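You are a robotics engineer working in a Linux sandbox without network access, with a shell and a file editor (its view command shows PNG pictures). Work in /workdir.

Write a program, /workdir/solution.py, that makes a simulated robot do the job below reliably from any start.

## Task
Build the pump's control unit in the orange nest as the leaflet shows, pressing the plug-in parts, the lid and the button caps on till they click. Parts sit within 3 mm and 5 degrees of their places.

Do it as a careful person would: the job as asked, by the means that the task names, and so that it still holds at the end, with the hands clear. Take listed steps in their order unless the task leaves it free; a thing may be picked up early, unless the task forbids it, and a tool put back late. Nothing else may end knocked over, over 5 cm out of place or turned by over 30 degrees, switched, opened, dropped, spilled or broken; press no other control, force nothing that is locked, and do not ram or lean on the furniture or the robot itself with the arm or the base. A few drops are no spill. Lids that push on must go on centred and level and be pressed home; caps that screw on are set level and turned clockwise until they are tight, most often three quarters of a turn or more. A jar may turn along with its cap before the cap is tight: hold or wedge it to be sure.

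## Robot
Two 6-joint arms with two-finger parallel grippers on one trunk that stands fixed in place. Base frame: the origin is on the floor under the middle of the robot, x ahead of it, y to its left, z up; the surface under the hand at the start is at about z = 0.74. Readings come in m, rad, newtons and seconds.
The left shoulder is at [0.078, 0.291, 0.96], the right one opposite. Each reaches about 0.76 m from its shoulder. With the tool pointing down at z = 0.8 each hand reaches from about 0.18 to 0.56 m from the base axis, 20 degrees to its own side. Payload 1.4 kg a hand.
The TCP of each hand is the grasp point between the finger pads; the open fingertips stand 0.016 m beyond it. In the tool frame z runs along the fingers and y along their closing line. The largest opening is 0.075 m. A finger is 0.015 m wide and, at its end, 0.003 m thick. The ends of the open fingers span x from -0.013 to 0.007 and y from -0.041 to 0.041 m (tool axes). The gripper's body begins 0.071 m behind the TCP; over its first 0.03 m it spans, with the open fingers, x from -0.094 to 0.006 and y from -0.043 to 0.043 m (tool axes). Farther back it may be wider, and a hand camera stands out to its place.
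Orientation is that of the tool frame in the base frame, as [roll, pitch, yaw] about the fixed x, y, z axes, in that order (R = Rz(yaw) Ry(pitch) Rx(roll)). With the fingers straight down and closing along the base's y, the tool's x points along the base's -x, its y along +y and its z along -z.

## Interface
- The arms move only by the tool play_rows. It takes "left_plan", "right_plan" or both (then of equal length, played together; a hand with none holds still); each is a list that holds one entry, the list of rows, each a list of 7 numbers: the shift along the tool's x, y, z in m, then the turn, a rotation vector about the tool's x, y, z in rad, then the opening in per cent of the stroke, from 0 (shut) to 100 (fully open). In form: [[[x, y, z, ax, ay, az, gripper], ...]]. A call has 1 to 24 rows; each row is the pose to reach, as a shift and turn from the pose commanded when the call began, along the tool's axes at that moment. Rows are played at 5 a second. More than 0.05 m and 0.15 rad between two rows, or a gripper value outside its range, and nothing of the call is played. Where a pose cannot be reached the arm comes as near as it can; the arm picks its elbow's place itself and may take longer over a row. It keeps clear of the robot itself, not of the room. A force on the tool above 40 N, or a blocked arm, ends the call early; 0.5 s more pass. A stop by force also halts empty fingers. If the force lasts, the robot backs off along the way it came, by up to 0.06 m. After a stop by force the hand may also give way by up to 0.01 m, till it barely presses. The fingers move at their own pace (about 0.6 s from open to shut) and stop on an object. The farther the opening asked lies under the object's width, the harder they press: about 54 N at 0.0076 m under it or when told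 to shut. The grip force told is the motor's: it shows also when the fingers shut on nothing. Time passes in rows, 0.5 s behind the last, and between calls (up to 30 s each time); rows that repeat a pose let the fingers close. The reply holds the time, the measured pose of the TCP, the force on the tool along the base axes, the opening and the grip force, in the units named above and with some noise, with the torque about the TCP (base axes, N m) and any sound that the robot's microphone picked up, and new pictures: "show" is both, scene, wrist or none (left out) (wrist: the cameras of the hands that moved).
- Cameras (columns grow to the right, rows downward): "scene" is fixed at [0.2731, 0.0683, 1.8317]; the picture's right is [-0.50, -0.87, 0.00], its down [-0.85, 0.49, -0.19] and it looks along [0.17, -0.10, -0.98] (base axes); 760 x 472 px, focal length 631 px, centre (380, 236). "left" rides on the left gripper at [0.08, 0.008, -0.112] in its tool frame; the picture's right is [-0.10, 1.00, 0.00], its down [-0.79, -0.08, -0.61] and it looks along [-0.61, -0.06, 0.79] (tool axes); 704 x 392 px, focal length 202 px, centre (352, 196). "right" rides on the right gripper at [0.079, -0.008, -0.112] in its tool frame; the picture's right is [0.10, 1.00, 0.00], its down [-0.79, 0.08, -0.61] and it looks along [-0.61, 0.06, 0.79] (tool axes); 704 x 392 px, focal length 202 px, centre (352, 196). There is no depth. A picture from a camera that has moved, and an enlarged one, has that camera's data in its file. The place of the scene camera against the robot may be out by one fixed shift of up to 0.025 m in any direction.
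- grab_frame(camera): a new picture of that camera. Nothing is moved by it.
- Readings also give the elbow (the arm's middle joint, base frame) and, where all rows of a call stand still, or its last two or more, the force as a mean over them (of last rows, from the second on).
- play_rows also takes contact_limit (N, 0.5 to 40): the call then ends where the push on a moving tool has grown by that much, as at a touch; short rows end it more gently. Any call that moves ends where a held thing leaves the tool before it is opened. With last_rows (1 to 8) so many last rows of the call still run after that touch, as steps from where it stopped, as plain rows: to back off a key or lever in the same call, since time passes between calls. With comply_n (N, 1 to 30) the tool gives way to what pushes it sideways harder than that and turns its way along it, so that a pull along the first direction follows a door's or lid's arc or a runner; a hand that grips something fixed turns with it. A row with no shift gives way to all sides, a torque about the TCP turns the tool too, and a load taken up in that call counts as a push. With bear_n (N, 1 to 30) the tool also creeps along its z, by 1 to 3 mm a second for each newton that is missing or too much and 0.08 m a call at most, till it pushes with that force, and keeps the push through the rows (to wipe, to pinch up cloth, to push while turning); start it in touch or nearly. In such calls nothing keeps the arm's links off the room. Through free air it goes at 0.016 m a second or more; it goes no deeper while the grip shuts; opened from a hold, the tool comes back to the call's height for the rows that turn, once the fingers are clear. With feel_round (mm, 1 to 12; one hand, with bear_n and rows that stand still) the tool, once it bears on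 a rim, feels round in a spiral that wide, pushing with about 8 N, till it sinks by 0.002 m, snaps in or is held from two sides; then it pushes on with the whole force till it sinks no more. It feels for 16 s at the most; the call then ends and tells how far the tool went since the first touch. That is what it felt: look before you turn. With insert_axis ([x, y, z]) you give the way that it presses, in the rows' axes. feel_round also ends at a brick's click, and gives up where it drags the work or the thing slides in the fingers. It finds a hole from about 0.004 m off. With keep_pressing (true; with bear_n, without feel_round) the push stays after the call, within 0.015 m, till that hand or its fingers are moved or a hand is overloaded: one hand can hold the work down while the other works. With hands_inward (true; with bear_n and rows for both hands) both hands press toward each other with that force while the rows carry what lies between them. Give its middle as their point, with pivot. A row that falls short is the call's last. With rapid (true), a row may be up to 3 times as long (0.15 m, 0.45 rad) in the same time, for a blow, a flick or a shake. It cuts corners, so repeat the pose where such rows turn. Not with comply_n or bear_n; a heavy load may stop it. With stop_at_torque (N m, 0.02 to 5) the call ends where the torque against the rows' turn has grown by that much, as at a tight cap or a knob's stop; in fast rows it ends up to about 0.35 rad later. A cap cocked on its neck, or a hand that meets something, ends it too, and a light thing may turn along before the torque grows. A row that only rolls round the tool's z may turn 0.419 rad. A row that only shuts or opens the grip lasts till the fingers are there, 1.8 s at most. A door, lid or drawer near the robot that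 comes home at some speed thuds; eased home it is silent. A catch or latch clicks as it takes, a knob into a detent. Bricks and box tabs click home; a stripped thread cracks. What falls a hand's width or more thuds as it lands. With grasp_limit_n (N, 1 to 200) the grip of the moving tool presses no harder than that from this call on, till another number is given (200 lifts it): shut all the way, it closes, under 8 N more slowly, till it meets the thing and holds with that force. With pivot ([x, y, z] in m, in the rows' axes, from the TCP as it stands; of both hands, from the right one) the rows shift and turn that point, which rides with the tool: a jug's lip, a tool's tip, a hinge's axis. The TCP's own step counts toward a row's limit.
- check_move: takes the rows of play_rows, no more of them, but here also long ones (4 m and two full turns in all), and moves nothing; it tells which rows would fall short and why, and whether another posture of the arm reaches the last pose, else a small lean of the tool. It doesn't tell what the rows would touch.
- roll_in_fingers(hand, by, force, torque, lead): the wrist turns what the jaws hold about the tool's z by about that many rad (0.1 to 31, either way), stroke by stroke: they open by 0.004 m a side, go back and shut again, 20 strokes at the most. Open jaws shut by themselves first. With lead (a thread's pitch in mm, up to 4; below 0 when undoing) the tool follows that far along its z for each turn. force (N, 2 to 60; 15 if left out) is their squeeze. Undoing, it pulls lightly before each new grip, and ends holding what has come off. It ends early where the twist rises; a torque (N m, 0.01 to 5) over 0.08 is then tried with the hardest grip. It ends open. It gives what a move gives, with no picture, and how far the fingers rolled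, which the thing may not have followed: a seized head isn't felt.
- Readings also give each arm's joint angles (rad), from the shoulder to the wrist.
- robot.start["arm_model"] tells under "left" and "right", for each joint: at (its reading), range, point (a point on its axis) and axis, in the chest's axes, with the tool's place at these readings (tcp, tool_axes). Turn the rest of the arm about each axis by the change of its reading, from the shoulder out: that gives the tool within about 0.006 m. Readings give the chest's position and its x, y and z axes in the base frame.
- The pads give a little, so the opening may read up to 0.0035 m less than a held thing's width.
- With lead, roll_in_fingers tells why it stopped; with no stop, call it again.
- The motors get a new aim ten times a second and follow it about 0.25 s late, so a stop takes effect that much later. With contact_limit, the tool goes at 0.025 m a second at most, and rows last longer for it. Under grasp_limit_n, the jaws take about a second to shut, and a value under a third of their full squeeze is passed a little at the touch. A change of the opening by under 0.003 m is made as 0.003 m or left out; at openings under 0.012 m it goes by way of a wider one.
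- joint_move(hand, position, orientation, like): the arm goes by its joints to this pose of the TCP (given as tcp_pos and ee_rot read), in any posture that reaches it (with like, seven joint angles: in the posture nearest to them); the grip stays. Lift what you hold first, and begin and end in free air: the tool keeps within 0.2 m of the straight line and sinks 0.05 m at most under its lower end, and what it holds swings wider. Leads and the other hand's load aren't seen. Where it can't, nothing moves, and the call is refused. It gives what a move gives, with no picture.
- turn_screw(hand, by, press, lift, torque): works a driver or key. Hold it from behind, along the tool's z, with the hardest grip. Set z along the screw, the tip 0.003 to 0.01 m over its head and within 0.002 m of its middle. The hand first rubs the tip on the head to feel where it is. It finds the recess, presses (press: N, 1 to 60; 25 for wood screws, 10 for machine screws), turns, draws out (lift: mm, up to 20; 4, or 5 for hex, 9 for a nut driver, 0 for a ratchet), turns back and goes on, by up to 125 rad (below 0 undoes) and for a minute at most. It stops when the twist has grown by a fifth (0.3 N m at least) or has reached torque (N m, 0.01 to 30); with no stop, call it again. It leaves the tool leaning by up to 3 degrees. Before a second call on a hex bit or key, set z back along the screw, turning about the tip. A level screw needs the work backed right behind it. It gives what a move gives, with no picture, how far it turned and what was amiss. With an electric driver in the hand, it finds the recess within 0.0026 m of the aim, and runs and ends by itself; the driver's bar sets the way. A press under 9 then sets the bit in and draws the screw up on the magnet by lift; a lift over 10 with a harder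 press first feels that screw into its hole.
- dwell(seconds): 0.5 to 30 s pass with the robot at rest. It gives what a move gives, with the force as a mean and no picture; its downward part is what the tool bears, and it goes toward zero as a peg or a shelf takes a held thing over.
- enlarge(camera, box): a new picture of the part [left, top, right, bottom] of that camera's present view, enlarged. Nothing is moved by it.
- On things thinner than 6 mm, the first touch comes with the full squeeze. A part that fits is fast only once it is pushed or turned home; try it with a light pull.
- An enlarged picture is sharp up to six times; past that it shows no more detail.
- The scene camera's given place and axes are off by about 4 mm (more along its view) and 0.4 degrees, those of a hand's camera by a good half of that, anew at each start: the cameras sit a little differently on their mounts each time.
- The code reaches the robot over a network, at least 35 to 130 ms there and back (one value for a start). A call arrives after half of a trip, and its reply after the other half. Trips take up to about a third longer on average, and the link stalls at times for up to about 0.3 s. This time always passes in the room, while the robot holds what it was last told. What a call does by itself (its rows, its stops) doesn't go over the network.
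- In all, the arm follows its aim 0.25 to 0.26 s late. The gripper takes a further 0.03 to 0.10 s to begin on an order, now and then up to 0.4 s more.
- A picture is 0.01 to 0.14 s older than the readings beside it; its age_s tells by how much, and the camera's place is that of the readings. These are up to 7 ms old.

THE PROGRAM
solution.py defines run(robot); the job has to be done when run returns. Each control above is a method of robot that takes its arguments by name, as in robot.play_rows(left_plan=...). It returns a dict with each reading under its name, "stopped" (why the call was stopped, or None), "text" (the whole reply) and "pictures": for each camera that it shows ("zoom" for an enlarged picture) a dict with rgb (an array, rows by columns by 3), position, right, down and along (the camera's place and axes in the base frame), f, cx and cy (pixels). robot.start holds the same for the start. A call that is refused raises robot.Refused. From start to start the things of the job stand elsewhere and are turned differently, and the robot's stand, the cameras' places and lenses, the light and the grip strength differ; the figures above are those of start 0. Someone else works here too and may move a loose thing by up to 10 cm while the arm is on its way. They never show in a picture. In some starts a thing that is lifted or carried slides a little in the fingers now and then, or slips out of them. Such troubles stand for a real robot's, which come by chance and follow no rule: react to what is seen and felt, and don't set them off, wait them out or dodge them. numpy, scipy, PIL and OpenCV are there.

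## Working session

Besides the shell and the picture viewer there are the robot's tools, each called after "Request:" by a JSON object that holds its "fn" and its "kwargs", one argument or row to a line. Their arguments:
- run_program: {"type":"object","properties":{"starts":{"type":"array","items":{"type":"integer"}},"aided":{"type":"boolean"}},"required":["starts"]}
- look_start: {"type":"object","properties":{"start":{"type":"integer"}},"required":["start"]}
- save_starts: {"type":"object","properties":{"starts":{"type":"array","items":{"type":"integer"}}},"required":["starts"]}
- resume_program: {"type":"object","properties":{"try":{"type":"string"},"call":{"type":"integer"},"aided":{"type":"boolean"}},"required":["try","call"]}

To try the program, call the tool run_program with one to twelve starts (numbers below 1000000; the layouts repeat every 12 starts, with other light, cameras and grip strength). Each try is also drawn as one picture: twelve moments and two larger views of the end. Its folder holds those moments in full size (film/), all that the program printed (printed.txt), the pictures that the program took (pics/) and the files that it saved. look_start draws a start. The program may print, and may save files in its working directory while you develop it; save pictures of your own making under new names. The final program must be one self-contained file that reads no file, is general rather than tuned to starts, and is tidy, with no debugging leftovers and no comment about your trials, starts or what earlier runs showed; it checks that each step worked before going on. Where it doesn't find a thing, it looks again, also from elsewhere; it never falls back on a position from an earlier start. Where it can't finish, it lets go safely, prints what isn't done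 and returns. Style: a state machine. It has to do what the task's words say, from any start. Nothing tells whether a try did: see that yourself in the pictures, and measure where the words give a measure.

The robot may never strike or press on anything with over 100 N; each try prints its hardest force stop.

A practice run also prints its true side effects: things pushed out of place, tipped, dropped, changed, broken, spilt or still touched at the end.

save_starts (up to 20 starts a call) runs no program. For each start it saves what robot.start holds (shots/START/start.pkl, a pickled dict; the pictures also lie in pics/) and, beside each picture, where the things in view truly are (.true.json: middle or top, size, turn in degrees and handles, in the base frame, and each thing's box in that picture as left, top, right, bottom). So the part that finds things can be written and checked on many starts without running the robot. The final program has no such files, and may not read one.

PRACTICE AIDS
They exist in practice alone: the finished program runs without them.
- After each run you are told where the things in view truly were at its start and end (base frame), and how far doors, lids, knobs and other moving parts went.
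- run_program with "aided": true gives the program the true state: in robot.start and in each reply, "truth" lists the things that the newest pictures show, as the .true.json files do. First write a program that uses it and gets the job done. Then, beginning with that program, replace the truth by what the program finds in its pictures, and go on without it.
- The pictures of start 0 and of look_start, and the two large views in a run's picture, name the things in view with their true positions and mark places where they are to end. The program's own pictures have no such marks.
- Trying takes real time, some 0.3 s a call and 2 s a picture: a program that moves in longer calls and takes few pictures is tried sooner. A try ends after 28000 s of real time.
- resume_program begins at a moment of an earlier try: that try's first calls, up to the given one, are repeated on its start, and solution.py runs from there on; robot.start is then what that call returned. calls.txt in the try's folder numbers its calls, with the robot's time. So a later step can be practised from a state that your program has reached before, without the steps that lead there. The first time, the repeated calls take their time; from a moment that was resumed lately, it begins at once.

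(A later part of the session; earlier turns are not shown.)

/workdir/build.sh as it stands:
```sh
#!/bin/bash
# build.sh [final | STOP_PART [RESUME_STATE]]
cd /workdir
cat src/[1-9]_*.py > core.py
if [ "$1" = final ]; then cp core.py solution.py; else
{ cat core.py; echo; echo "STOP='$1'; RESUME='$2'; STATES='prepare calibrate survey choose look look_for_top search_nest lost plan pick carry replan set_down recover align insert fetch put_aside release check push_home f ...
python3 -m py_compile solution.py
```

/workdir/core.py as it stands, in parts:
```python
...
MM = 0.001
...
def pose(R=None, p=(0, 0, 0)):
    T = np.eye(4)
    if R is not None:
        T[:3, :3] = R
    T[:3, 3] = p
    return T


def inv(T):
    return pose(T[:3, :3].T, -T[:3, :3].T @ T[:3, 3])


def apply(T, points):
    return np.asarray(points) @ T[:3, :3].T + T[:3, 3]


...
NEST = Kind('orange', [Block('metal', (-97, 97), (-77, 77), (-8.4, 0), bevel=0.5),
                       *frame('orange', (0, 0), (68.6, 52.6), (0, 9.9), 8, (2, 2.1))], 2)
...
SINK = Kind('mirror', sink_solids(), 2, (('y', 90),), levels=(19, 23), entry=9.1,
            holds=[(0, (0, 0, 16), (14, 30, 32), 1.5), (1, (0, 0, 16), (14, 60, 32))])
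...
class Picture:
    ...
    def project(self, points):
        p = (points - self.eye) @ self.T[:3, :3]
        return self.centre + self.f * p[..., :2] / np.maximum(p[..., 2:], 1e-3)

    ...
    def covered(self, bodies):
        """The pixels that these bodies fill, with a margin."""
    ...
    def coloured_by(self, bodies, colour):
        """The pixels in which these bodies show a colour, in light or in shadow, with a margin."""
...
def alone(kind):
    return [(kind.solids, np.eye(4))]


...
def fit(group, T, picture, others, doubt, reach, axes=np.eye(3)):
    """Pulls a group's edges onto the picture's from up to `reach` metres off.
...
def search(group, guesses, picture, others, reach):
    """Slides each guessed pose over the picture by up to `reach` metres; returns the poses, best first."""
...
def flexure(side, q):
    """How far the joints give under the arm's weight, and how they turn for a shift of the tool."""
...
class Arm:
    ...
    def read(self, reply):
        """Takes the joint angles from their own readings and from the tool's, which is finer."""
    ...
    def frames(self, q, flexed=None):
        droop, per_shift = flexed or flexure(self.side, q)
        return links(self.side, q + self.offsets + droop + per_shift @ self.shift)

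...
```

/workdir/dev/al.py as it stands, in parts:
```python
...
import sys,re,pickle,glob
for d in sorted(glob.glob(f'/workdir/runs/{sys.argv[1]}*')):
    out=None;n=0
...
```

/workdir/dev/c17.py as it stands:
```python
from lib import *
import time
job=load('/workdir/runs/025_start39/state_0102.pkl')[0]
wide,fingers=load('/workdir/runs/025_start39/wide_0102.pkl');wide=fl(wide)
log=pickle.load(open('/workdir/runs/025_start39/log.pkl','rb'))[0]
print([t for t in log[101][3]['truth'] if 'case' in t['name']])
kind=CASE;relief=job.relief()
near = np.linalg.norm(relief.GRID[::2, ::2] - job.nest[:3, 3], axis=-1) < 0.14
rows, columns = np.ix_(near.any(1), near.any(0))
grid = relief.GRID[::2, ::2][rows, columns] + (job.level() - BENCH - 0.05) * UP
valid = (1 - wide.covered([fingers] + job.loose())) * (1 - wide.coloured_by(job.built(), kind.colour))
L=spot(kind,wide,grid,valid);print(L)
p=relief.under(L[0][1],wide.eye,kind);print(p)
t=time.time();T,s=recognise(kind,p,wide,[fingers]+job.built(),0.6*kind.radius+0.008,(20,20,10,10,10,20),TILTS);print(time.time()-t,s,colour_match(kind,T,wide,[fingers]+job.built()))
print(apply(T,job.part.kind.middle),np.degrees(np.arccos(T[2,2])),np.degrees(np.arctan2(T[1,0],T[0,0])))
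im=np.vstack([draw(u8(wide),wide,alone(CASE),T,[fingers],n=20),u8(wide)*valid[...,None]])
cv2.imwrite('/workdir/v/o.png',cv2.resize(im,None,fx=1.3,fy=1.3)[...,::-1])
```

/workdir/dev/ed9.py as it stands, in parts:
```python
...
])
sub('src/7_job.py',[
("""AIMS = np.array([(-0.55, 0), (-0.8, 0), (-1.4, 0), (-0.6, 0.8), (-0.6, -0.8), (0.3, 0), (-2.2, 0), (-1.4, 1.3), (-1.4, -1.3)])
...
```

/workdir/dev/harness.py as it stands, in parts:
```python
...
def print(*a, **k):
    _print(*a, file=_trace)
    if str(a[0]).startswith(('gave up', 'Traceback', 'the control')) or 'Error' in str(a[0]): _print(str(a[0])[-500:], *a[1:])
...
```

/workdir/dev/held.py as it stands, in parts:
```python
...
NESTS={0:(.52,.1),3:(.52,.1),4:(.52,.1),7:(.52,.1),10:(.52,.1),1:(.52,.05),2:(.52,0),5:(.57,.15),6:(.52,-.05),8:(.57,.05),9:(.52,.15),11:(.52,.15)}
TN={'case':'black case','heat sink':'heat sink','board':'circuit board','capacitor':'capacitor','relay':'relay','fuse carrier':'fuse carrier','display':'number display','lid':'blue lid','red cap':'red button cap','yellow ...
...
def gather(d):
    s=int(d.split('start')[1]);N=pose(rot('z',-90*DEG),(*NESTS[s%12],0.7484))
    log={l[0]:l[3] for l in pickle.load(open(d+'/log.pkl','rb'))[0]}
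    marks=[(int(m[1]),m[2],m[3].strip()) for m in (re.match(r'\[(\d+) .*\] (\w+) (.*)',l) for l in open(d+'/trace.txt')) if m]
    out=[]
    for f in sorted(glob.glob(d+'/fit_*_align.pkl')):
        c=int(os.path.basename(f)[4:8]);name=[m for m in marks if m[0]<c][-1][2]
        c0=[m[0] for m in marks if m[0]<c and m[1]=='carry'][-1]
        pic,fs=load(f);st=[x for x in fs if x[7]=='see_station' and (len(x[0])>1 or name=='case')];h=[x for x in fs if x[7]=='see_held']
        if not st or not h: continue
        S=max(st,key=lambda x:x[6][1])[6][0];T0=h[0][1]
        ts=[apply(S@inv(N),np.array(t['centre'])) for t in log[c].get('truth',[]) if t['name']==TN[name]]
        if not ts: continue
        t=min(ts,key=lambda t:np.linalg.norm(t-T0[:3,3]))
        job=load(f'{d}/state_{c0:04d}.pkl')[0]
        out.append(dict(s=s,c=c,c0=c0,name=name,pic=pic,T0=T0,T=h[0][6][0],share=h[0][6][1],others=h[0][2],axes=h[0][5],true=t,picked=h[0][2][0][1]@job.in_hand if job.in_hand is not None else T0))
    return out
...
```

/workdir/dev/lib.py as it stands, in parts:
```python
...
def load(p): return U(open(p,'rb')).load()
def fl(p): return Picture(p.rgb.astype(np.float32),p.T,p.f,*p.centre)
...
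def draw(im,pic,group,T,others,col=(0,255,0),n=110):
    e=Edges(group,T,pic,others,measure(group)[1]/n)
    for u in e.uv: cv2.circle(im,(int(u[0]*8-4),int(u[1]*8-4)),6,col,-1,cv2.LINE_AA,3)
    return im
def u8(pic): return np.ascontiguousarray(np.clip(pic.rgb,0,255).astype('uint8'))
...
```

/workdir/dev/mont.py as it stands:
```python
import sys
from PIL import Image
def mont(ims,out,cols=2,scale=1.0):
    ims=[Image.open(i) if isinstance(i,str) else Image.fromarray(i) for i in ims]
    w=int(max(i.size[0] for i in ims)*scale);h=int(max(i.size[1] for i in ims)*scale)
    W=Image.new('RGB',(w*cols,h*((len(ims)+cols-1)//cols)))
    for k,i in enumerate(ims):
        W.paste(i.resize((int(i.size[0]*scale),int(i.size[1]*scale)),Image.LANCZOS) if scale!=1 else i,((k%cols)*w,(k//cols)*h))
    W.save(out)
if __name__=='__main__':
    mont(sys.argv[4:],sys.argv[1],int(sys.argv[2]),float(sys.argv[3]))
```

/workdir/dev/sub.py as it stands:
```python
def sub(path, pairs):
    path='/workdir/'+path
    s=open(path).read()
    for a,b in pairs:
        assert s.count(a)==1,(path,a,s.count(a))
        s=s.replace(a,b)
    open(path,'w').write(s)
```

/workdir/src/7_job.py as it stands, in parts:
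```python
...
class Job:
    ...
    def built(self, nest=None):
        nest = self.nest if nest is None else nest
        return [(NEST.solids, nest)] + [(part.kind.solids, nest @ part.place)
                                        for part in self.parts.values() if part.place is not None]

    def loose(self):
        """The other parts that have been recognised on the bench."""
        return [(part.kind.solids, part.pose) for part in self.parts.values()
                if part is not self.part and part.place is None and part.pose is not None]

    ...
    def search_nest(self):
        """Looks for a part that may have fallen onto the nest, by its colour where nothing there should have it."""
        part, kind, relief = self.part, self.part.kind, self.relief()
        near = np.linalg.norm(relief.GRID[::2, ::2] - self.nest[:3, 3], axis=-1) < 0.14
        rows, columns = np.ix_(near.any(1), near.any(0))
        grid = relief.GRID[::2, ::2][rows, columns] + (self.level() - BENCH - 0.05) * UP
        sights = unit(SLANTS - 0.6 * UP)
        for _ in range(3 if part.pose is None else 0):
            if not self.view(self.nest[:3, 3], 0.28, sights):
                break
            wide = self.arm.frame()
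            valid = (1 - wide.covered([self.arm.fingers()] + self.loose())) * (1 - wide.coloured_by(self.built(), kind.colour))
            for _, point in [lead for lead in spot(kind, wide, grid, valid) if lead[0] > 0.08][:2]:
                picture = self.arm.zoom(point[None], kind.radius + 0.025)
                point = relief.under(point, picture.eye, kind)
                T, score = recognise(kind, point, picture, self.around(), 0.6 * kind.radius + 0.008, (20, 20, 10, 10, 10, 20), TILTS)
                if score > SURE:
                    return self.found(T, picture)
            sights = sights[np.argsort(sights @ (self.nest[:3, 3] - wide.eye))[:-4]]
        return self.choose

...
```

```bash
cd /workdir/dev; cat > c19.py <<'E'
from lib import *
import copy
for s,c in ((37,58),(39,49),(39,102),(41,236),(41,252),(42,57),(42,352),(43,57),(43,533),(44,57),(45,456),(46,49)):
    d=f'/workdir/runs/025_start{s}';job=load(sorted(glob.glob(d+'/state_*'))[-1])[0]
    log={l[0]:l for l in pickle.load(open(d+'/log.pkl','rb'))[0]}
    w,fing=load(f'{d}/wide_{c:04d}.pkl');w=fl(w);hand=log[c][2]['camera'];arm=next(a for a in job.arms if a.hand==hand)
    T=search(alone(NEST),[job.nest],w,[fing],0.04)[0];T,sh=fit(alone(NEST),T,w,[fing],(20,20,1,.3,.3,2),6*MM)
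    qs=[]
    for k in range(c-1,c-8,-1):
        if log[k][1]=='play_rows' and hand+'_plan' in log[k][2]: arm.read(log[k][3]);qs.append(arm.q)
    q,qp=qs[:2]
    stale=arm.frames(q,(flexure(arm.side,q)[0],flexure(arm.side,qp)[1]))[6]@arm.mount
    ray=inv(stale)@np.r_[job.nest[:3,3],1];ray=w.T[:3,:3]@ray[:3];p=w.eye+ray*(job.nest[2,3]-w.eye[2])/ray[2]
    print(s,c,'err',(T-job.nest)[:2,3]/MM,'stale',(p-job.nest[:3,3])[:2]/MM,'q',np.degrees(q).round(),'from',np.degrees(qp).round(),round(sh,2))
E
python3 c19.py
```

```text
37 58 err [-2.72 -1.02] stale [1.03 2.08] q [ 4. 33. 64. 63.  2. -2.] from [ 9.  3. 98. 75.  2. -2.] 0.67
39 49 err [-2.18  2.04] stale [  0.66 -15.81] q [  9.  32.  66.  60.  -2. -13.] from [-31.  26. 101.  33.  21.  99.] 0.61
39 102 err [-21.34  -0.14] stale [-23.75   0.17] q [-10.  31.  73.  65. -14.  93.] from [-15.  69.  34.  71. -12. 107.] 0.26
41 236 err [-0.44  0.1 ] stale [-1.08  1.73] q [-30.  -5. 116.  65.  14. -83.] from [-25.  18. 126.  28.  22. -56.] 0.41
41 252 err [-0.01  0.65] stale [-1.62  0.55] q [-29.  -7. 118.  65.  14. -83.] from [ -6.   7. 135.  19. -10. -52.] 0.41
42 57 err [-2.25 -2.12] stale [ 2.57 -4.41] q [-5. 33. 65. 62.  1. 13.] from [-10.   3.  99.  74.   1.  13.] 0.56
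42 352 err [-0.67 -0.7 ] stale [-2.6  -0.66] q [-12.  14. 101.  69. -21.  72.] from [-22.  41.  98.  53. -35.  44.] 0.43Traceback (most recent call last):
  File "/workdir/dev/c19.py", line 11, in <module>
    q,qp=qs[:2]
    ^^^^
ValueError: not enough values to unpack (expected 2, got 1)
```

```bash
cd /workdir/dev; cat > c20.py <<'E'
from lib import *
d='/workdir/runs/025_start39';job=load(sorted(glob.glob(d+'/state_*'))[-1])[0]
log={l[0]:l for l in pickle.load(open(d+'/log.pkl','rb'))[0]}
ims=[]
for c in (102,105,107,116):
    w,fing=load(f'{d}/wide_{c:04d}.pkl');im=u8(w)
    for p in job.parts.values():
        if p.pose is not None: cv2.circle(im,tuple(w.project(apply(p.pose,p.kind.middle)).astype(int)),2,(255,0,255),-1)
    ims.append(draw(im,fl(w),alone(NEST),job.nest,[fing],n=15))
mont(ims,'/workdir/v/o.png',2,1.0)
for c in range(94,103):
    r=log[c][3];print(c,log[c][1],r.get('left_tcp_pos'),r.get('left_elbow'),r.get('left_contact_force'),[(t['centre'],t['tilt']) for t in r.get('truth',[]) if 'case' in t['name']])
E
python3 c20.py
```

```text
94 enlarge None None None [([0.511, 0.107, 0.803], 1)]
95 enlarge None None None [([0.516, 0.105, 0.808], 1)]
96 play_rows [0.5776, 0.0871, 0.8231] [0.317, 0.233, 1.057] [-1.3, 0.4, -1.0] [([0.522, 0.101, 0.792], 2)]
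97 play_rows [0.5795, 0.0872, 0.8271] [0.3169, 0.2342, 1.0569] [1.0, 0.1, -0.7] [([0.499, 0.09, 0.768], 0)]
98 play_rows [0.5785, 0.0869, 0.8246] [0.3172, 0.2328, 1.0561] [1.2, -0.8, 1.1] [([0.499, 0.09, 0.768], 0)]
99 play_rows [0.5788, 0.087, 0.8246] [0.3181, 0.2329, 1.0551] [-0.4, 0.1, -0.3] [([0.499, 0.09, 0.768], 0)]
100 play_rows [0.5779, 0.0867, 0.8375] [0.317, 0.233, 1.0571] [-3.5, 0.6, 0.0] [([0.499, 0.09, 0.768], 0)]
101 play_rows [0.4949, 0.1413, 0.9702] [0.212, 0.274, 1.187] [1.7, -0.8, 1.1] [([0.499, 0.09, 0.768], 0)]
102 grab_frame None None None [([0.499, 0.09, 0.768], 0)]
```

View /workdir/v/o.png

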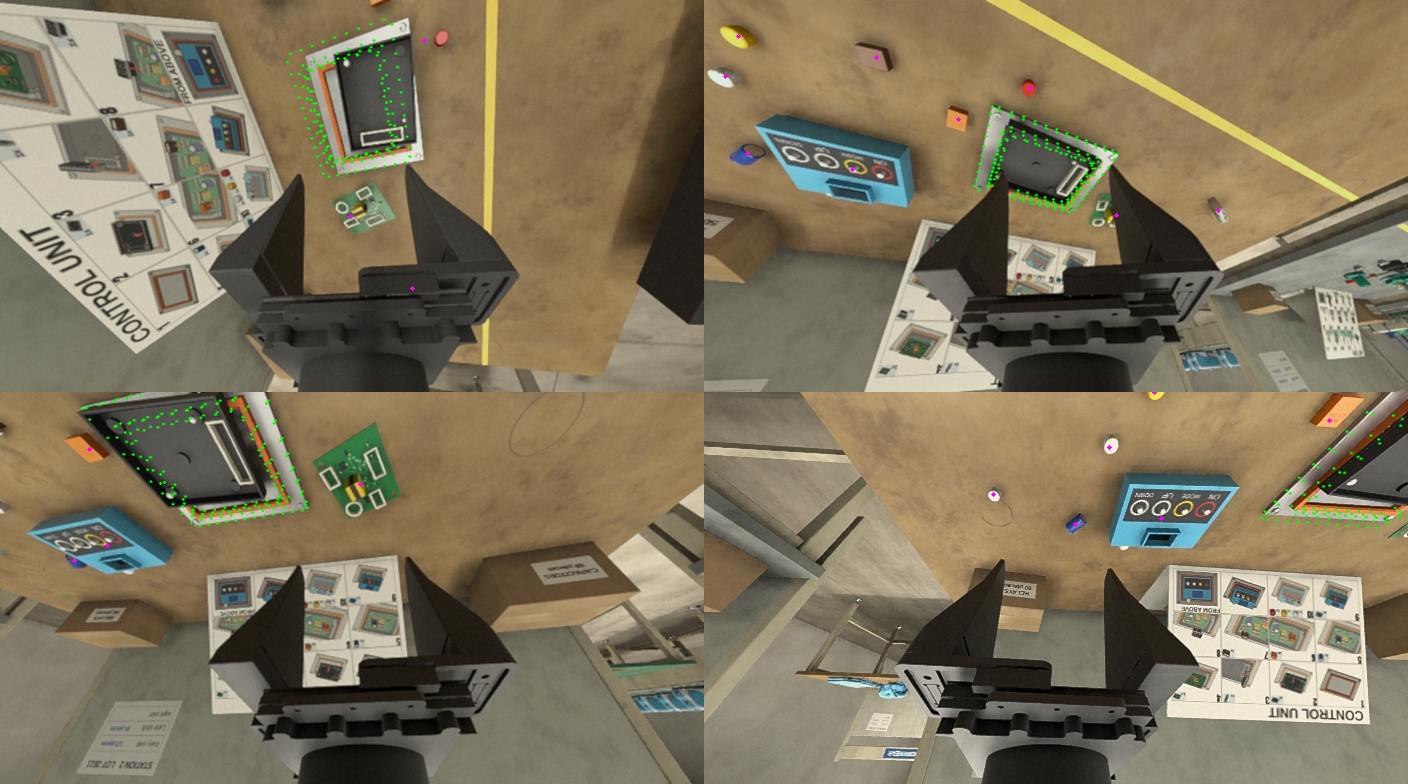

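```bash
cd /workdir/dev; python3 - <<'E'
from sub import sub
sub('src/7_job.py',[("""            valid = (1 - wide.covered([self.arm.fingers()] + self.loose())) * (1 - wide.coloured_by(self.built(), kind.colour))
""","""            valid = 1 - wide.covered([self.arm.fingers()] + self.loose())
            if not kind.large:
                valid *= 1 - wide.coloured_by(self.built(), kind.colour)
""")])
E
cd ..; EXP=e6 ./build.sh; cd dev; sed -i 's/^valid = .*/valid = 1 - wide.covered([fingers] + job.loose())/' c17.py; python3 c17.py
```

```text
[{'name': 'black case', 'centre': [0.499, 0.09, 0.768], 'size': [0.136, 0.104, 0.02], 'yaw': -94.0, 'tilt': 0, 'foot_top_z': [0.758, 0.778]}]
[(np.float32(0.60232604), array([0.48, 0.09, 0.77]))]
[0.48 0.09 0.75]
18.53191375732422 0.4765581255225665 0.9115918621252175
[0.48 0.09 0.75] 6.5468769653424115 -93.41235238451016
```

Request:
{"fn": "run_program", "kwargs": {
  "starts": [48,49,50,51,52,53,54,55,56,57,58,59],
  "aided": true
}}

```text
start 48: the program ran to its end; ended at 2297 s after 1101 calls; force stops 0; side effects: cu lid is still touched; picture: runs/026_start48/film.png
truly, at the start (base frame, m): black case middle [0.447, 0.318, 0.75], turned -103.0 degrees; heat sink middle [0.633, 0.463, 0.756], turned 100.0 degrees; circuit board middle [0.631, 0.285, 0.754], turned -40.0 degrees; capacitor middle [0.387, 0.017, 0.75], turned -155.0 degrees; relay middle [0.475, -0.042, 0.746], turned -124.0 degrees; fuse carrier middle [0.74, -0.192, 0.746], turned 107.0 degrees; number display middle [0.419, -0.114, 0.749], turned 140.0 degrees; blue lid middle [0.607, -0.127, 0.763], turned 64.0 degrees; red button cap middle [0.33, 0.02, 0.746], turned -21.0 degrees; yellow button cap middle [0.638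, 0.036, 0.746], turned 165.0 degrees; white button cap middle [0.425, -0.252, 0.746], turned -120.0 degrees; white button cap middle [0.447, -0.31, 0.746], turned -106.0 degrees
truly, at the end (base frame, m): black case middle [0.52, 0.1, 0.758], turned -90.0 degrees; heat sink middle [0.485, 0.383, 0.747], turned 2.0 degrees; circuit board middle [0.519, 0.089, 0.771], turned -90.0 degrees; capacitor middle [0.493, 0.055, 0.775], turned -84.0 degrees; relay middle [0.485, 0.113, 0.771], turned 90.0 degrees; fuse carrier middle [0.531, 0.053, 0.769], turned 91.0 degrees; number display middle [0.56, 0.149, 0.776], turned -91.0 degrees; blue lid middle [0.522, 0.107, 0.817], turned -89.0 degrees; red button cap middle [0.33, 0.02, 0.746], turned -21.0 degrees; yellow button cap middle [0.638, 0.036, 0.746], turned 165.0 degrees; white button cap middle [0.425, -0.252, 0.746], turned -120.0 degrees; white button cap middle [0.447, -0.31, 0.746], turned -106.0 degrees; leaflet middle [0.829, 0.093, 0.873], turned -88.0 degrees
gave up: too many fetches for the display
gave up: dev cap lid

start 49: the program ran to its end; ended at 2307 s after 1041 calls; force stops 0; side effects: cu key2 on the floor; picture: runs/026_start49/film.png
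truly, at the start (base frame, m): black case middle [0.549, 0.215, 0.75], turned -170.0 degrees; heat sink middle [0.674, 0.196, 0.756], turned -16.0 degrees; circuit board middle [0.578, 0.409, 0.754], turned -115.0 degrees; capacitor middle [0.382, 0.187, 0.75], turned -39.0 degrees; relay middle [0.38, -0.017, 0.746], turned -121.0 degrees; fuse carrier middle [0.574, -0.42, 0.746], turned -159.0 degrees; number display middle [0.329, -0.338, 0.749], turned 9.0 degrees; blue lid middle [0.618, -0.184, 0.763], turned 42.0 degrees; red button cap middle [0.332, 0.022, 0.746], turned -146.0 degrees; yellow button cap middle [0.327, -0.088, 0.746], turned 179.0 degrees; white button cap middle [0.401, -0.106, 0.746], turned -23.0 degrees; white button cap middle [0.511, -0.408, 0.746], turned -164.0 degrees
truly, at the end (base frame, m): black case middle [0.519, 0.05, 0.758], turned -90.0 degrees; heat sink middle [0.674, 0.196, 0.756], turned -16.0 degrees; circuit board middle [0.519, 0.04, 0.771], turned -90.0 degrees; number display middle [0.547, 0.053, 0.776], turned -90.0 degrees; blue lid middle [0.528, 0.05, 0.785], turned -89.0 degrees; red button cap middle [0.499, 0.095, 0.804], turned 60.0 degrees; yellow button cap middle [0.499, 0.065, 0.804], turned -149.0 degrees; white button cap middle [0.5, 0.035, 0.804], turned -41.0 degrees
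gave up: too many fetches for the heat sink
gave up: dev cap second white cap
the control unit is built

start 50: the program ran to its end; ended at 2227 s after 1154 calls; force stops 0; side effects: none; picture: runs/026_start50/film.png
truly, at the start (base frame, m): black case middle [0.371, 0.178, 0.75], turned 32.0 degrees; heat sink middle [0.604, 0.142, 0.756], turned 25.0 degrees; circuit board middle [0.568, 0.247, 0.754], turned -165.0 degrees; capacitor middle [0.306, -0.282, 0.75], turned 76.0 degrees; relay middle [0.361, -0.397, 0.746], turned 145.0 degrees; fuse carrier middle [0.439, -0.438, 0.746], turned -12.0 degrees; number display middle [0.239, -0.108, 0.749], turned -114.0 degrees; blue lid middle [0.584, -0.218, 0.763], turned 105.0 degrees; red button cap middle [0.607, -0.456, 0.746], turned -14.0 degrees; yellow button cap middle [0.456, -0.261, 0.746], turned 115.0 degrees; white button cap middle [0.262, -0.201, 0.746], turned -171.0 degrees; white button cap middle [0.342, -0.138, 0.746], turned 176.0 degrees
truly, at the end (base frame, m): black case middle [0.52, -0.001, 0.758], turned -90.0 degrees; circuit board middle [0.519, -0.011, 0.771], turned -90.0 degrees; number display middle [0.547, 0.002, 0.776], turned 90.0 degrees; blue lid middle [0.529, 0.0, 0.785], turned -89.0 degrees; red button cap middle [0.499, 0.044, 0.804], turned 43.0 degrees; yellow button cap middle [0.499, 0.014, 0.804], turned 130.0 degrees; white button cap middle [0.448, -0.023, 0.754], turned -114.0 degrees; white button cap middle [0.5, -0.046, 0.804], turned 165.0 degrees
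gave up: too many looks for the first white cap
the control unit is built

start 51: the program ran to its end; ended at 1718 s after 886 calls; force stops 0; side effects: none; picture: runs/026_start51/film.png
truly, at the start (base frame, m): black case middle [0.29, 0.307, 0.75], turned -119.0 degrees; heat sink middle [0.477, 0.483, 0.756], turned 155.0 degrees; circuit board middle [0.569, 0.283, 0.754], turned 19.0 degrees; capacitor middle [0.632, -0.285, 0.75], turned -42.0 degrees; relay middle [0.475, -0.034, 0.746], turned 90.0 degrees; fuse carrier middle [0.438, -0.117, 0.746], turned 101.0 degrees; number display middle [0.35, -0.125, 0.749], turned -70.0 degrees; blue lid middle [0.608, -0.159, 0.763], turned -88.0 degrees; red button cap middle [0.405, 0.037, 0.746], turned -48.0 degrees; yellow button cap middle [0.467, -0.226, 0.746], turned -51.0 degrees; white button cap middle [0.591, -0.411, 0.746], turned -83.0 degrees; white button cap middle [0.518, -0.258, 0.746], turned 23.0 degrees
truly, at the end (base frame, m): black case middle [0.519, 0.1, 0.758], turned -90.0 degrees; number display middle [0.548, 0.103, 0.776], turned -90.0 degrees; blue lid middle [0.528, 0.1, 0.785], turned -90.0 degrees; red button cap middle [0.499, 0.145, 0.804], turned 3.0 degrees; yellow button cap middle [0.499, 0.115, 0.804], turned 157.0 degrees; white button cap middle [0.5, 0.055, 0.804], turned -64.0 degrees; white button cap middle [0.5, 0.085, 0.804], turned -101.0 degrees
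the control unit is built

start 52: the program ran to its end; ended at 2814 s after 1418 calls; force stops 0; side effects: none; picture: runs/026_start52/film.png
truly, at the start (base frame, m): black case middle [0.313, 0.242, 0.75], turned 16.0 degrees; heat sink middle [0.606, 0.239, 0.756], turned 101.0 degrees; circuit board middle [0.629, 0.467, 0.754], turned 95.0 degrees; capacitor middle [0.646, 0.102, 0.75], turned -117.0 degrees; relay middle [0.518, -0.284, 0.746], turned 47.0 degrees; fuse carrier middle [0.354, -0.149, 0.746], turned 55.0 degrees; number display middle [0.409, -0.018, 0.749], turned -68.0 degrees; blue lid middle [0.558, -0.066, 0.763], turned 18.0 degrees; red button cap middle [0.292, -0.01, 0.746], turned 137.0 degrees; yellow button cap middle [0.496, -0.384, 0.746], turned -41.0 degrees; white button cap middle [0.735, -0.16, 0.746], turned 19.0 degrees; white button cap middle [0.497, -0.239, 0.746], turned 20.0 degrees
truly, at the end (base frame, m): black case middle [0.519, 0.1, 0.758], turned -90.0 degrees; number display middle [0.547, 0.102, 0.776], turned 90.0 degrees; blue lid middle [0.528, 0.1, 0.785], turned -90.0 degrees; red button cap middle [0.499, 0.145, 0.804], turned -172.0 degrees; yellow button cap middle [0.499, 0.115, 0.804], turned -26.0 degrees; white button cap middle [0.487, 0.014, 0.754], turned -94.0 degrees; white button cap middle [0.5, 0.085, 0.804], turned -98.0 degrees
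gave up: too many looks for the second white cap
the control unit is built

start 53: the program ran to its end; ended at 1850 s after 943 calls; force stops 0; side effects: none; picture: runs/026_start53/film.png
truly, at the start (base frame, m): black case middle [0.485, 0.345, 0.75], turned 168.0 degrees; heat sink middle [0.422, 0.526, 0.756], turned -145.0 degrees; circuit board middle [0.68, 0.417, 0.754], turned 141.0 degrees; capacitor middle [0.425, 0.113, 0.75], turned -40.0 degrees; relay middle [0.445, 0.221, 0.746], turned 117.0 degrees; fuse carrier middle [0.439, 0.172, 0.746], turned -154.0 degrees; number display middle [0.525, -0.04, 0.749], turned 82.0 degrees; blue lid middle [0.656, -0.073, 0.763], turned 102.0 degrees; red button cap middle [0.442, -0.119, 0.746], turned -63.0 degrees; yellow button cap middle [0.456, -0.009, 0.746], turned 18.0 degrees; white button cap middle [0.344, -0.01, 0.746], turned 46.0 degrees; white button cap middle [0.361, 0.039, 0.746], turned -175.0 degrees
truly, at the end (base frame, m): black case middle [0.569, 0.151, 0.758], turned -90.0 degrees; number display middle [0.597, 0.153, 0.776], turned -90.0 degrees; blue lid middle [0.578, 0.151, 0.785], turned -90.0 degrees; red button cap middle [0.549, 0.196, 0.804], turned -86.0 degrees; yellow button cap middle [0.549, 0.166, 0.804], turned 43.0 degrees; white button cap middle [0.549, 0.106, 0.804], turned -74.0 degrees; white button cap middle [0.549, 0.136, 0.804], turned -5.0 degrees
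the control unit is built

start 54: the program ran to its end; ended at 2455 s after 1232 calls; force stops 0; side effects: none; picture: runs/026_start54/film.png
truly, at the start (base frame, m): black case middle [0.389, 0.128, 0.75], turned -90.0 degrees; heat sink middle [0.636, 0.168, 0.756], turned -37.0 degrees; circuit board middle [0.417, 0.311, 0.754], turned 92.0 degrees; capacitor middle [0.4, -0.212, 0.75], turned 158.0 degrees; relay middle [0.272, -0.147, 0.746], turned -78.0 degrees; fuse carrier middle [0.314, -0.298, 0.746], turned -95.0 degrees; number display middle [0.371, -0.062, 0.749], turned 85.0 degrees; blue lid middle [0.567, -0.269, 0.763], turned -41.0 degrees; red button cap middle [0.639, -0.076, 0.746], turned 81.0 degrees; yellow button cap middle [0.413, -0.424, 0.746], turned -145.0 degrees; white button cap middle [0.533, -0.387, 0.746], turned -179.0 degrees; white button cap middle [0.597, -0.456, 0.746], turned 150.0 degrees
truly, at the end (base frame, m): black case middle [0.52, -0.051, 0.758], turned -90.0 degrees; circuit board middle [0.521, -0.061, 0.771], turned -90.0 degrees; number display middle [0.549, -0.049, 0.776], turned 90.0 degrees; blue lid middle [0.529, -0.051, 0.785], turned -90.0 degrees; red button cap middle [0.5, -0.006, 0.804], turned -119.0 degrees; yellow button cap middle [0.5, -0.036, 0.804], turned -153.0 degrees; white button cap middle [0.5, -0.096, 0.804], turned 57.0 degrees; white button cap middle [0.5, -0.066, 0.804], turned 111.0 degrees
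the control unit is built

start 55: the program ran to its end; ended at 2710 s after 1374 calls; force stops 0; side effects: none; picture: runs/026_start55/film.png
truly, at the start (base frame, m): black case middle [0.497, 0.311, 0.75], turned 96.0 degrees; heat sink middle [0.301, 0.311, 0.756], turned 91.0 degrees; circuit board middle [0.624, 0.289, 0.754], turned 0.0 degrees; capacitor middle [0.311, -0.112, 0.75], turned -100.0 degrees; relay middle [0.449, -0.224, 0.746], turned 165.0 degrees; fuse carrier middle [0.632, 0.062, 0.746], turned 67.0 degrees; number display middle [0.693, -0.021, 0.749], turned 49.0 degrees; blue lid middle [0.579, -0.097, 0.763], turned -113.0 degrees; red button cap middle [0.522, -0.229, 0.746], turned -72.0 degrees; yellow button cap middle [0.583, -0.296, 0.746], turned -58.0 degrees; white button cap middle [0.365, 0.105, 0.746], turned 120.0 degrees; white button cap middle [0.449, -0.078, 0.746], turned 34.0 degrees
truly, at the end (base frame, m): black case middle [0.519, 0.1, 0.758], turned -90.0 degrees; number display middle [0.547, 0.102, 0.776], turned -91.0 degrees; blue lid middle [0.528, 0.1, 0.785], turned -90.0 degrees; red button cap middle [0.499, 0.145, 0.804], turned -23.0 degrees; yellow button cap middle [0.499, 0.115, 0.804], turned -179.0 degrees; white button cap middle [0.5, 0.055, 0.804], turned -42.0 degrees; white button cap middle [0.5, 0.085, 0.804], turned 34.0 degrees
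the control unit is built

start 56: the program ran to its end; ended at 1415 s after 702 calls; force stops 0; side effects: cu board is still touched; picture: runs/026_start56/film.png
truly, at the start (base frame, m): black case middle [0.412, 0.295, 0.75], turned -25.0 degrees; heat sink middle [0.537, 0.438, 0.756], turned 140.0 degrees; circuit board middle [0.661, 0.224, 0.754], turned 15.0 degrees; capacitor middle [0.397, -0.113, 0.75], turned 143.0 degrees; relay middle [0.399, -0.023, 0.746], turned 44.0 degrees; fuse carrier middle [0.371, -0.247, 0.746], turned 122.0 degrees; number display middle [0.69, -0.335, 0.749], turned 149.0 degrees; blue lid middle [0.595, -0.152, 0.763], turned 173.0 degrees; red button cap middle [0.454, -0.352, 0.746], turned 93.0 degrees; yellow button cap middle [0.537, -0.407, 0.746], turned 90.0 degrees; white button cap middle [0.319, -0.23, 0.746], turned 63.0 degrees; white button cap middle [0.46, -0.09, 0.746], turned -110.0 degrees
truly, at the end (base frame, m): black case middle [0.571, 0.05, 0.758], turned -90.0 degrees; circuit board middle [0.568, 0.041, 0.789], turned -90.0 degrees; capacitor middle [0.397, -0.113, 0.75], turned 143.0 degrees; relay middle [0.399, -0.023, 0.746], turned 44.0 degrees; fuse carrier middle [0.433, -0.459, 0.746], turned 87.0 degrees; number display middle [0.332, -0.368, 0.749], turned 143.0 degrees; blue lid middle [0.595, -0.152, 0.763], turned 173.0 degrees; red button cap middle [0.454, -0.352, 0.746], turned 93.0 degrees; yellow button cap middle [0.537, -0.407, 0.746], turned 90.0 degrees; white button cap middle [0.319, -0.23, 0.746], turned 63.0 degrees; white button cap middle [0.46, -0.09, 0.746], turned -110.0 degrees; leaflet middle [0.853, -0.048, 0.873], turned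 -92.0 degrees
gave up: too many surveys for the heat sink
gave up: dev cap board

start 57: the program ran to its end; ended at 2010 s after 1026 calls; force stops 0; side effects: none; picture: runs/026_start57/film.png
truly, at the start (base frame, m): black case middle [0.457, 0.551, 0.75], turned 80.0 degrees; heat sink middle [0.285, 0.307, 0.756], turned -34.0 degrees; circuit board middle [0.607, 0.391, 0.754], turned 83.0 degrees; capacitor middle [0.438, 0.265, 0.75], turned -99.0 degrees; relay middle [0.498, -0.304, 0.746], turned -123.0 degrees; fuse carrier middle [0.252, -0.145, 0.746], turned -73.0 degrees; number display middle [0.656, -0.126, 0.749], turned 97.0 degrees; blue lid middle [0.555, -0.068, 0.763], turned 95.0 degrees; red button cap middle [0.435, -0.127, 0.746], turned -32.0 degrees; yellow button cap middle [0.73, -0.163, 0.746], turned -20.0 degrees; white button cap middle [0.53, -0.219, 0.746], turned -4.0 degrees; white button cap middle [0.649, 0.092, 0.746], turned 85.0 degrees
truly, at the end (base frame, m): black case middle [0.519, 0.15, 0.758], turned -90.0 degrees; circuit board middle [0.519, 0.14, 0.771], turned -90.0 degrees; blue lid middle [0.528, 0.15, 0.785], turned -90.0 degrees; red button cap middle [0.499, 0.195, 0.804], turned -76.0 degrees; yellow button cap middle [0.499, 0.165, 0.804], turned -113.0 degrees; white button cap middle [0.499, 0.135, 0.804], turned 176.0 degrees; white button cap middle [0.499, 0.105, 0.804], turned -14.0 degrees
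gave up: too many fetches for the display
the control unit is built

start 58: the program ran to its end; ended at 1966 s after 983 calls; force stops 0; side effects: none; picture: runs/026_start58/film.png
truly, at the start (base frame, m): black case middle [0.273, 0.223, 0.75], turned -58.0 degrees; heat sink middle [0.625, 0.314, 0.756], turned 114.0 degrees; circuit board middle [0.477, 0.449, 0.754], turned -172.0 degrees; capacitor middle [0.682, 0.116, 0.75], turned -162.0 degrees; relay middle [0.254, 0.014, 0.746], turned 167.0 degrees; fuse carrier middle [0.361, -0.1, 0.746], turned -77.0 degrees; number display middle [0.4, -0.042, 0.749], turned 8.0 degrees; blue lid middle [0.628, -0.172, 0.763], turned 99.0 degrees; red button cap middle [0.457, -0.154, 0.746], turned -152.0 degrees; yellow button cap middle [0.557, -0.377, 0.746], turned 148.0 degrees; white button cap middle [0.504, -0.074, 0.746], turned 106.0 degrees; white button cap middle [0.639, 0.036, 0.746], turned 42.0 degrees
truly, at the end (base frame, m): black case middle [0.519, 0.1, 0.758], turned -90.0 degrees; number display middle [0.547, 0.103, 0.776], turned -90.0 degrees; blue lid middle [0.528, 0.1, 0.785], turned -90.0 degrees; red button cap middle [0.499, 0.145, 0.804], turned 149.0 degrees; yellow button cap middle [0.499, 0.115, 0.804], turned 141.0 degrees; white button cap middle [0.499, 0.085, 0.804], turned -136.0 degrees; white button cap middle [0.5, 0.055, 0.804], turned 179.0 degrees
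the control unit is built

start 59: the program ran to its end; ended at 2194 s after 1054 calls; force stops 0; side effects: none; picture: runs/026_start59/film.png
truly, at the start (base frame, m): black case middle [0.527, 0.455, 0.75], turned -52.0 degrees; heat sink middle [0.61, 0.317, 0.756], turned -8.0 degrees; circuit board middle [0.65, 0.115, 0.754], turned -98.0 degrees; capacitor middle [0.364, 0.148, 0.75], turned 91.0 degrees; relay middle [0.343, 0.014, 0.746], turned 51.0 degrees; fuse carrier middle [0.559, -0.231, 0.746], turned 128.0 degrees; number display middle [0.411, -0.037, 0.749], turned 118.0 degrees; blue lid middle [0.626, -0.04, 0.763], turned -87.0 degrees; red button cap middle [0.405, 0.052, 0.746], turned 90.0 degrees; yellow button cap middle [0.455, -0.185, 0.746], turned -147.0 degrees; white button cap middle [0.672, -0.148, 0.746], turned 144.0 degrees; white button cap middle [0.404, -0.107, 0.746], turned 97.0 degrees
truly, at the end (base frame, m): black case middle [0.52, 0.15, 0.758], turned -90.0 degrees; number display middle [0.547, 0.153, 0.776], turned 90.0 degrees; blue lid middle [0.529, 0.15, 0.785], turned -90.0 degrees; red button cap middle [0.5, 0.195, 0.804], turned -31.0 degrees; yellow button cap middle [0.5, 0.165, 0.804], turned -151.0 degrees; white button cap middle [0.5, 0.105, 0.804], turned 142.0 degrees; white button cap middle [0.5, 0.135, 0.804], turned 162.0 degrees
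the control unit is built
```

```bash
cd /workdir/dev; cat > c21.py <<'E'
from held import *
import re
AB=dict(recover='',choose='',search_nest='SN',lost='lost',look='L',look_for_top='T',plan='p',pick='P',carry='c',put_aside='aside',set_down='sd',fetch='F',survey='SURVEY',align='a',insert='I',release='rel',check='chk',push_home='push',replan='rp',finish='')
for d in sorted(glob.glob(f'/workdir/runs/{sys.argv[1]}*')):
    s=int(d.split('start')[1]);n=np.array(NESTS[s%12])*1000
    L=pickle.load(open(d+'/log.pkl','rb'))[0];log={l[0]:l for l in L}
    lines=open(d+'/trace.txt').read().split('\n')
    M=[(i,re.match(r'\[(\d+) (\d+)s .*\] (\w+) ?(.*)',l)) for i,l in enumerate(lines)];M=[(i,m) for i,m in M if m]
    for k,(i,m) in enumerate(M):
        if m[3]=='recover' and re.search('forced|empty|left the',lines[i-1]+lines[i-2]):
            c=int(m[1]);name=m[4].strip();ts=None
            for j in range(c+2,min(c+25,len(L))):
                ts=[t for t in log[j][3].get('truth',[]) or [] if t['name']==TN[name] and ('white' not in name or t['centre'][2]>0.7465 or t['tilt'])]
                if ts: break
            seq=[];end=m
            for i2,m2 in M[k+1:]:
                if m2[3]=='recover' and re.search('forced|empty|left the',lines[i2-1]+lines[i2-2]) or m2[3]=='plan' and m2[4].strip()!=name: break
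                end=m2
                if AB[m2[3]]: seq.append(AB[m2[3]])
                if m2[3]=='align': break
            seq=' '.join(seq);seq=re.sub(r'(L )\1{2,}',lambda x:f'L*{len(x[0])//2} ',seq)
            print(s,c,name[:12],'F' if 'forced' in lines[i-1] else 'nat',' '.join(f"{np.round(np.array(t['centre'])*1000-[*n,740]).astype(int).tolist()}t{t['tilt']}".replace(' ','') for t in ts or []),f'{int(end[2])-int(m[2])}s',seq[:95])
E
python3 c21.py 026
```

```text
48 100 case F [-15,6,28]t0 48s lost SN p P c a
48 151 heat sink nat [-112,219,7]t90 30s lost L p P c
48 166 heat sink nat [-116,220,7]t90 125s lost L p P c sd p P c sd p P c a
48 344 capacitor F [-17,19,33]t109 155s lost SN p F P c aside sd L T p P c sd p P c sd p P c a
48 636 display F [41,50,35]t36 134s lost SN p F P lost SN p F P lost SN p F P lost SN p F P c aside
48 674 display nat [41,54,43]t27 248s lost L SURVEY SN p P lost SN p F P lost SN p P lost SN L SURVEY SN p F p F
49 170 board F [-15,-5,39]t5 55s lost SN p P c a
49 357 fuse carrier F [-2,-47,30]t70 113s lost SN T p F P c aside sd L p P c
49 409 fuse carrier nat [-149,271,6]t90 68s lost L p P c sd p P c a
49 610 red cap F [-13,4,63]t0 48s lost SN p P c a
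49 783 second white F [4,4,63]t180 [-20,-15,64]t0 111s lost SN p P lost SN p P c sd p P c sd
49 834 second white nat [-321,17,8]t90 [-20,-15,64]t0 528s lost L T p F P lost L SURVEY SN T lost SN T lost SN T lost SN T lost SN p P lost SN T lost SN T
50 181 heat sink F [-10,122,7]t90 59s lost SN p P c
50 200 heat sink nat [-46,239,7]t90 136s lost L p P c sd p P c sd p P c a
50 401 relay nat [-168,-412,6]t90 80s lost L p P c sd p P c
50 447 relay F [-40,52,24]t0 47s lost SN T p F P p P c a
50 757 lid F [-58,8,49]t29 47s lost SN p P c a
50 982 first white  F [-72,-23,14]t180 231s lost SN L*15 T lost L*4 T lost L*10 T lost L
51 94 case F [17,-13,28]t0 51s lost SN p P c a
51 232 capacitor F [-50,-66,43]t0 32s lost SN p P c a
51 468 display F [35,-16,36]t56 73s lost SN p P c sd p P c a
51 734 yellow cap F [-3,32,63]t0 44s lost SN p P c a
52 233 board F [1,-4,44]t19 48s lost SN p P c a
52 525 fuse carrier F [-4,-90,20]t90 160s lost SN p P c sd p P c sd p P c a
52 859 red cap F [101,295,8]t90 162s lost SN L SURVEY SN L T p P c sd p P c sd p P c a
52 1138 second white F [-33,-86,14]t0 [-20,-15,64]t0 537s lost SN L*8 SURVEY SN L*10 SURVEY SN T lost L*3 SURVEY SN T lost SN T lost SN T lost SN T lost 
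53 92 case nat [-74,163,10]t0 30s lost SN p P c a
53 143 heat sink F [-22,240,7]t90 92s lost SN L p P c sd p P c
53 192 heat sink nat [-273,176,16]t0 35s lost L p P c a
53 378 relay F [-43,50,37]t39 72s lost SN p P c sd p P c a
53 586 display nat [-264,-274,17]t0 33s lost L p P c a
53 666 lid F [-66,-5,49]t32 48s lost SN p P c
53 682 lid nat [-44,11,51]t24 53s lost SN p P c a
53 870 first white  F [-3,0,63]t0 37s lost SN p P c a
54 96 case F [-27,-5,28]t0 54s lost SN p P c a
54 308 capacitor F [-87,-45,15]t112 112s lost SN p P c sd p P c sd p P c a
54 504 relay nat [-177,163,6]t90 80s lost L p P c sd p P c a
54 646 fuse carrier nat [-161,94,6]t90 86s lost L T p P c sd p P c a
54 755 display F [-5,24,38]t79 49s lost SN p P c
54 775 display nat [-108,44,19]t80 139s lost L p P c sd p P c rp c sd p P c a
54 996 yellow cap F [4,-20,63]t180 227s lost SN p F P lost SN p P lost SN p F P c aside sd L p P c sd p P c sd p P c a
55 297 board F [-6,-2,46]t17 51s lost SN p P c a
55 573 fuse carrier F [-2,-50,31]t74 302s lost SN T p F P lost SN T p F P lost SN T p F P c aside sd L T p P c sd p P c sd p P c a
55 1073 red cap F [-30,65,63]t0 42s lost SN p P c a
55 1234 second white F [0,1,63]t180 [-20,-15,64]t0 247s lost SN p F P c aside sd L p P c sd p P lost L T p P c sd p P c sd p P c a
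56 247 heat sink F [14,17,22]t90 416s lost SN L SURVEY SN L*5 SURVEY SN L*5 SURVEY SN L*8 SURVEY SN L*6 SURVEY
57 253 case F [0,0,18]t0 47s lost SN p P c a
57 413 capacitor F [-1,-48,35]t61 40s lost SN T p P c
57 436 capacitor nat [-171,160,10]t90 66s lost L T p P c sd p P c a
57 689 display F [-8,21,31]t90 41s lost SN p F p F p F p F p F p F p F
57 896 yellow cap F [-32,33,63]t0 60s lost SN p F P lost SN p P c a
58 209 board F [-21,19,52]t13 57s lost SN p P c a
58 404 fuse carrier F [8,-10,28]t0 83s lost SN p P c sd p P c a
58 709 red cap F [-26,26,63]t0 37s lost SN p P c a
58 941 second white F [-21,-15,64]t0 [5,-52,63]t0 41s lost SN p P c a
59 145 heat sink F [7,93,24]t0 81s lost SN p P c a
59 218 board nat [-171,228,14]t0 29s lost p P c a
59 368 relay F [-116,-48,6]t90 73s lost SN p P c sd p P c a
59 686 lid F [-38,-27,51]t18 50s lost SN p P c a
59 843 first white  F [-192,-25,8]t90 212s lost SN T lost SN T lost SN T lost SN T lost SN L p P c sd p P c a
```

```bash
cd /workdir; grep -n "heat sink" runs/026_start49/trace.txt | head -30 | cut -c1-120; grep -n -B1 -A12 "plan heat sink" runs/026_start49/trace.txt | head -40 | cut -c1-150; grep -h -A1 "plan heat sink" runs/02[345]_start{13,25,37}/trace.txt 2>/dev/null | cut -c1-150
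```

```text
26:[62 153s 259r] look heat sink
28:[66 167s 288r] choose heat sink
29:[66 167s 288r] look heat sink
31:[69 174s 311r] choose heat sink
32:[69 174s 311r] look heat sink
34:[72 182s 330r] choose heat sink
35:[72 182s 330r] look heat sink
37:[75 190s 355r] choose heat sink
94:[145 341s 567r] look heat sink
96:[148 344s 578r] choose heat sink
97:[148 344s 578r] look heat sink
99:[151 350s 595r] choose heat sink
100:[151 350s 595r] look heat sink
102:[153 358s 606r] choose heat sink
103:[153 358s 606r] plan heat sink
104:[153 358s 608r] fetch heat sink
106:[153 358s 614r] plan heat sink
107:[153 358s 615r] fetch heat sink
109:[153 358s 621r] plan heat sink
110:[153 358s 622r] fetch heat sink
112:[153 358s 628r] plan heat sink
113:[153 358s 629r] fetch heat sink
115:[153 358s 642r] plan heat sink
116:[153 358s 643r] fetch heat sink
118:[153 358s 656r] plan heat sink
119:[153 358s 657r] fetch heat sink
121:[153 358s 672r] plan heat sink
122:[153 358s 673r] fetch heat sink
123:gave up: too many fetches for the heat sink
124:not done (too many fetches for the heat sink): heat sink, board, capacitor, relay, fuse carrier, display, lid, red c
102-[153 358s 606r] choose heat sink
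103:[153 358s 606r] plan heat sink
104-[153 358s 608r] fetch heat sink
105-[153 358s 614r] choose board
106:[153 358s 614r] plan heat sink
107-[153 358s 615r] fetch heat sink
108-[153 358s 621r] choose board
109:[153 358s 621r] plan heat sink
110-[153 358s 622r] fetch heat sink
111-[153 358s 628r] choose board
112:[153 358s 628r] plan heat sink
113-[153 358s 629r] fetch heat sink
114-[153 358s 642r] choose board
115:[153 358s 642r] plan heat sink
116-[153 358s 643r] fetch heat sink
117-[153 358s 656r] choose board
118:[153 358s 656r] plan heat sink
119-[153 358s 657r] fetch heat sink
120-[153 358s 672r] choose board
121:[153 358s 672r] plan heat sink
122-[153 358s 673r] fetch heat sink
123-gave up: too many fetches for the heat sink
124-not done (too many fetches for the heat sink): heat sink, board, capacitor, relay, fuse carrier, display, lid, red cap, yellow cap, first white ca
125-[156 396s 698r] choose heat sink
126-[156 396s 698r] plan board
127-      left w=25 [563 417 760] tilt 15 q [ 13  62  59  45  -9 -40] -> SEAT [505  40 777] tilt 15 q [-31  61  58  46   8  28]
128-[156 396s 698r] pick board
129-      fit 158 find_again/green=0.69
130-[167 418s 719r] carry board
131-FORCED DROP board
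132-move interrupted: forced
133-[170 425s 728r] recover board
[196 422s 574r] plan heat sink
      left w=60 [665 199 760] tilt 35 q [-9 68 53 23 -4 -8] -> bench up=1.0 [364 325 760] tilt 35 q [ -3  18 148 -13  23  35]
--
[225 484s 642r] plan heat sink
      left w=60 [371 331 778] tilt -5 q [ 11  34 109  40  -2  27] -> SEAT [519 101 790] tilt -5 q [-18  55  69  54  -5 105]
--
[221 499s 687r] plan heat sink
      left w=60 [665 197 760] tilt 35 q [-9 68 53 22 -4 -8] -> bench up=1.0 [364 325 760] tilt 35 q [ -4  18 148 -14  23  36]
--
[246 555s 748r] plan heat sink
      left w=60 [370 328 778] tilt -5 q [ 10  34 110  39  -2  27] -> SEAT [519 102 790] tilt -5 q [-18  55  69  54  -5 105]
```

```bash
cd /workdir; sed -n 26,37p runs/026_start49/trace.txt | cut -c1-100; sed -n 94,102p runs/026_start49/trace.txt | cut -c1-100; cd dev; python3 - <<'E'
from lib import *
for f in ('0062','0145','0151','0153'):
    job=load(f'/workdir/runs/026_start49/state_{f}.pkl')[0];p=job.parts['heat sink']
    print(f,p.pose is not None and (apply(p.pose,SINK.middle),p.pose[2,:3]),p.leads,p.refuted)
E
python3 lib.py 026_start49 w51 w53 65 68 153 w61 2>&1 | tail -1; ls ../runs/026_start49 | grep -E "^(wide_00[4-7]|fit_00[67]|fit_01[45])" | tr '\n' ' '
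```

```text
[62 153s 259r] look heat sink
      fit 65 recognise/mirror=0.02
[66 167s 288r] choose heat sink
[66 167s 288r] look heat sink
      fit 68 recognise/mirror=0.04
[69 174s 311r] choose heat sink
[69 174s 311r] look heat sink
      fit 71 recognise/mirror=0.07
[72 182s 330r] choose heat sink
[72 182s 330r] look heat sink
      fit 74 recognise/mirror=0.09
[75 190s 355r] choose heat sink
[145 341s 567r] look heat sink
      fit 147 recognise/mirror=0.03
[148 344s 578r] choose heat sink
[148 344s 578r] look heat sink
      fit 150 recognise/mirror=0.09
[151 350s 595r] choose heat sink
[151 350s 595r] look heat sink
      fit 153 recognise/mirror=0.86
[153 358s 606r] choose heat sink
0062 False [array([ 0.52, -0.6 ,  0.74]), array([ 0.55, -0.37,  0.74]), array([0.37, 0.19, 0.74]), array([ 0.56, -0.4 ,  0.74])] []
0145 False [array([ 0.4 , -0.13,  0.74]), array([0.37, 0.19, 0.74]), array([ 0.56, -0.4 ,  0.74])] [array([ 0.52, -0.6 ,  0.74]), array([ 0.55, -0.37,  0.74]), array([ 0.5 , -0.42,  0.74]), array([ 0.4 , -0.13,  0.74])]
0151 False [array([ 0.48, -0.04,  0.74]), array([ 0.56, -0.4 ,  0.74])] [array([ 0.52, -0.6 ,  0.74]), array([ 0.55, -0.37,  0.74]), array([ 0.5 , -0.42,  0.74]), array([ 0.4 , -0.13,  0.74]), array([ 0.4 , -0.13,  0.74]), array([0.37, 0.19, 0.74])]
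0153 (array([ 0.48, -0.03,  0.74]), array([-1.  , -0.08, -0.03])) [array([ 0.56, -0.4 ,  0.74])] []
FileNotFoundError: [Errno 2] No such file or directory: '/workdir/runs/026_start49/wide_0051.pkl'
fit_0065_look.pkl fit_0068_look.pkl fit_0071_look.pkl fit_0074_look.pkl fit_0077_look.pkl fit_0079_look.pkl fit_0145_check.pkl fit_0147_look.pkl fit_0150_look.pkl fit_0153_look.pkl fit_0158_pick.pkl wide_0050.pkl wide_0052.pkl wide_0054.pkl wide_0057.pkl wide_0059.pkl wide_0062.pkl wide_0066.pkl wide_0069.pkl wide_0072.pkl wide_0075.pkl 
```

```bash
cd /workdir/dev; python3 lib.py 026_start49 w50 w52 w62 153 65r 71r
```

```text
(no output)
```

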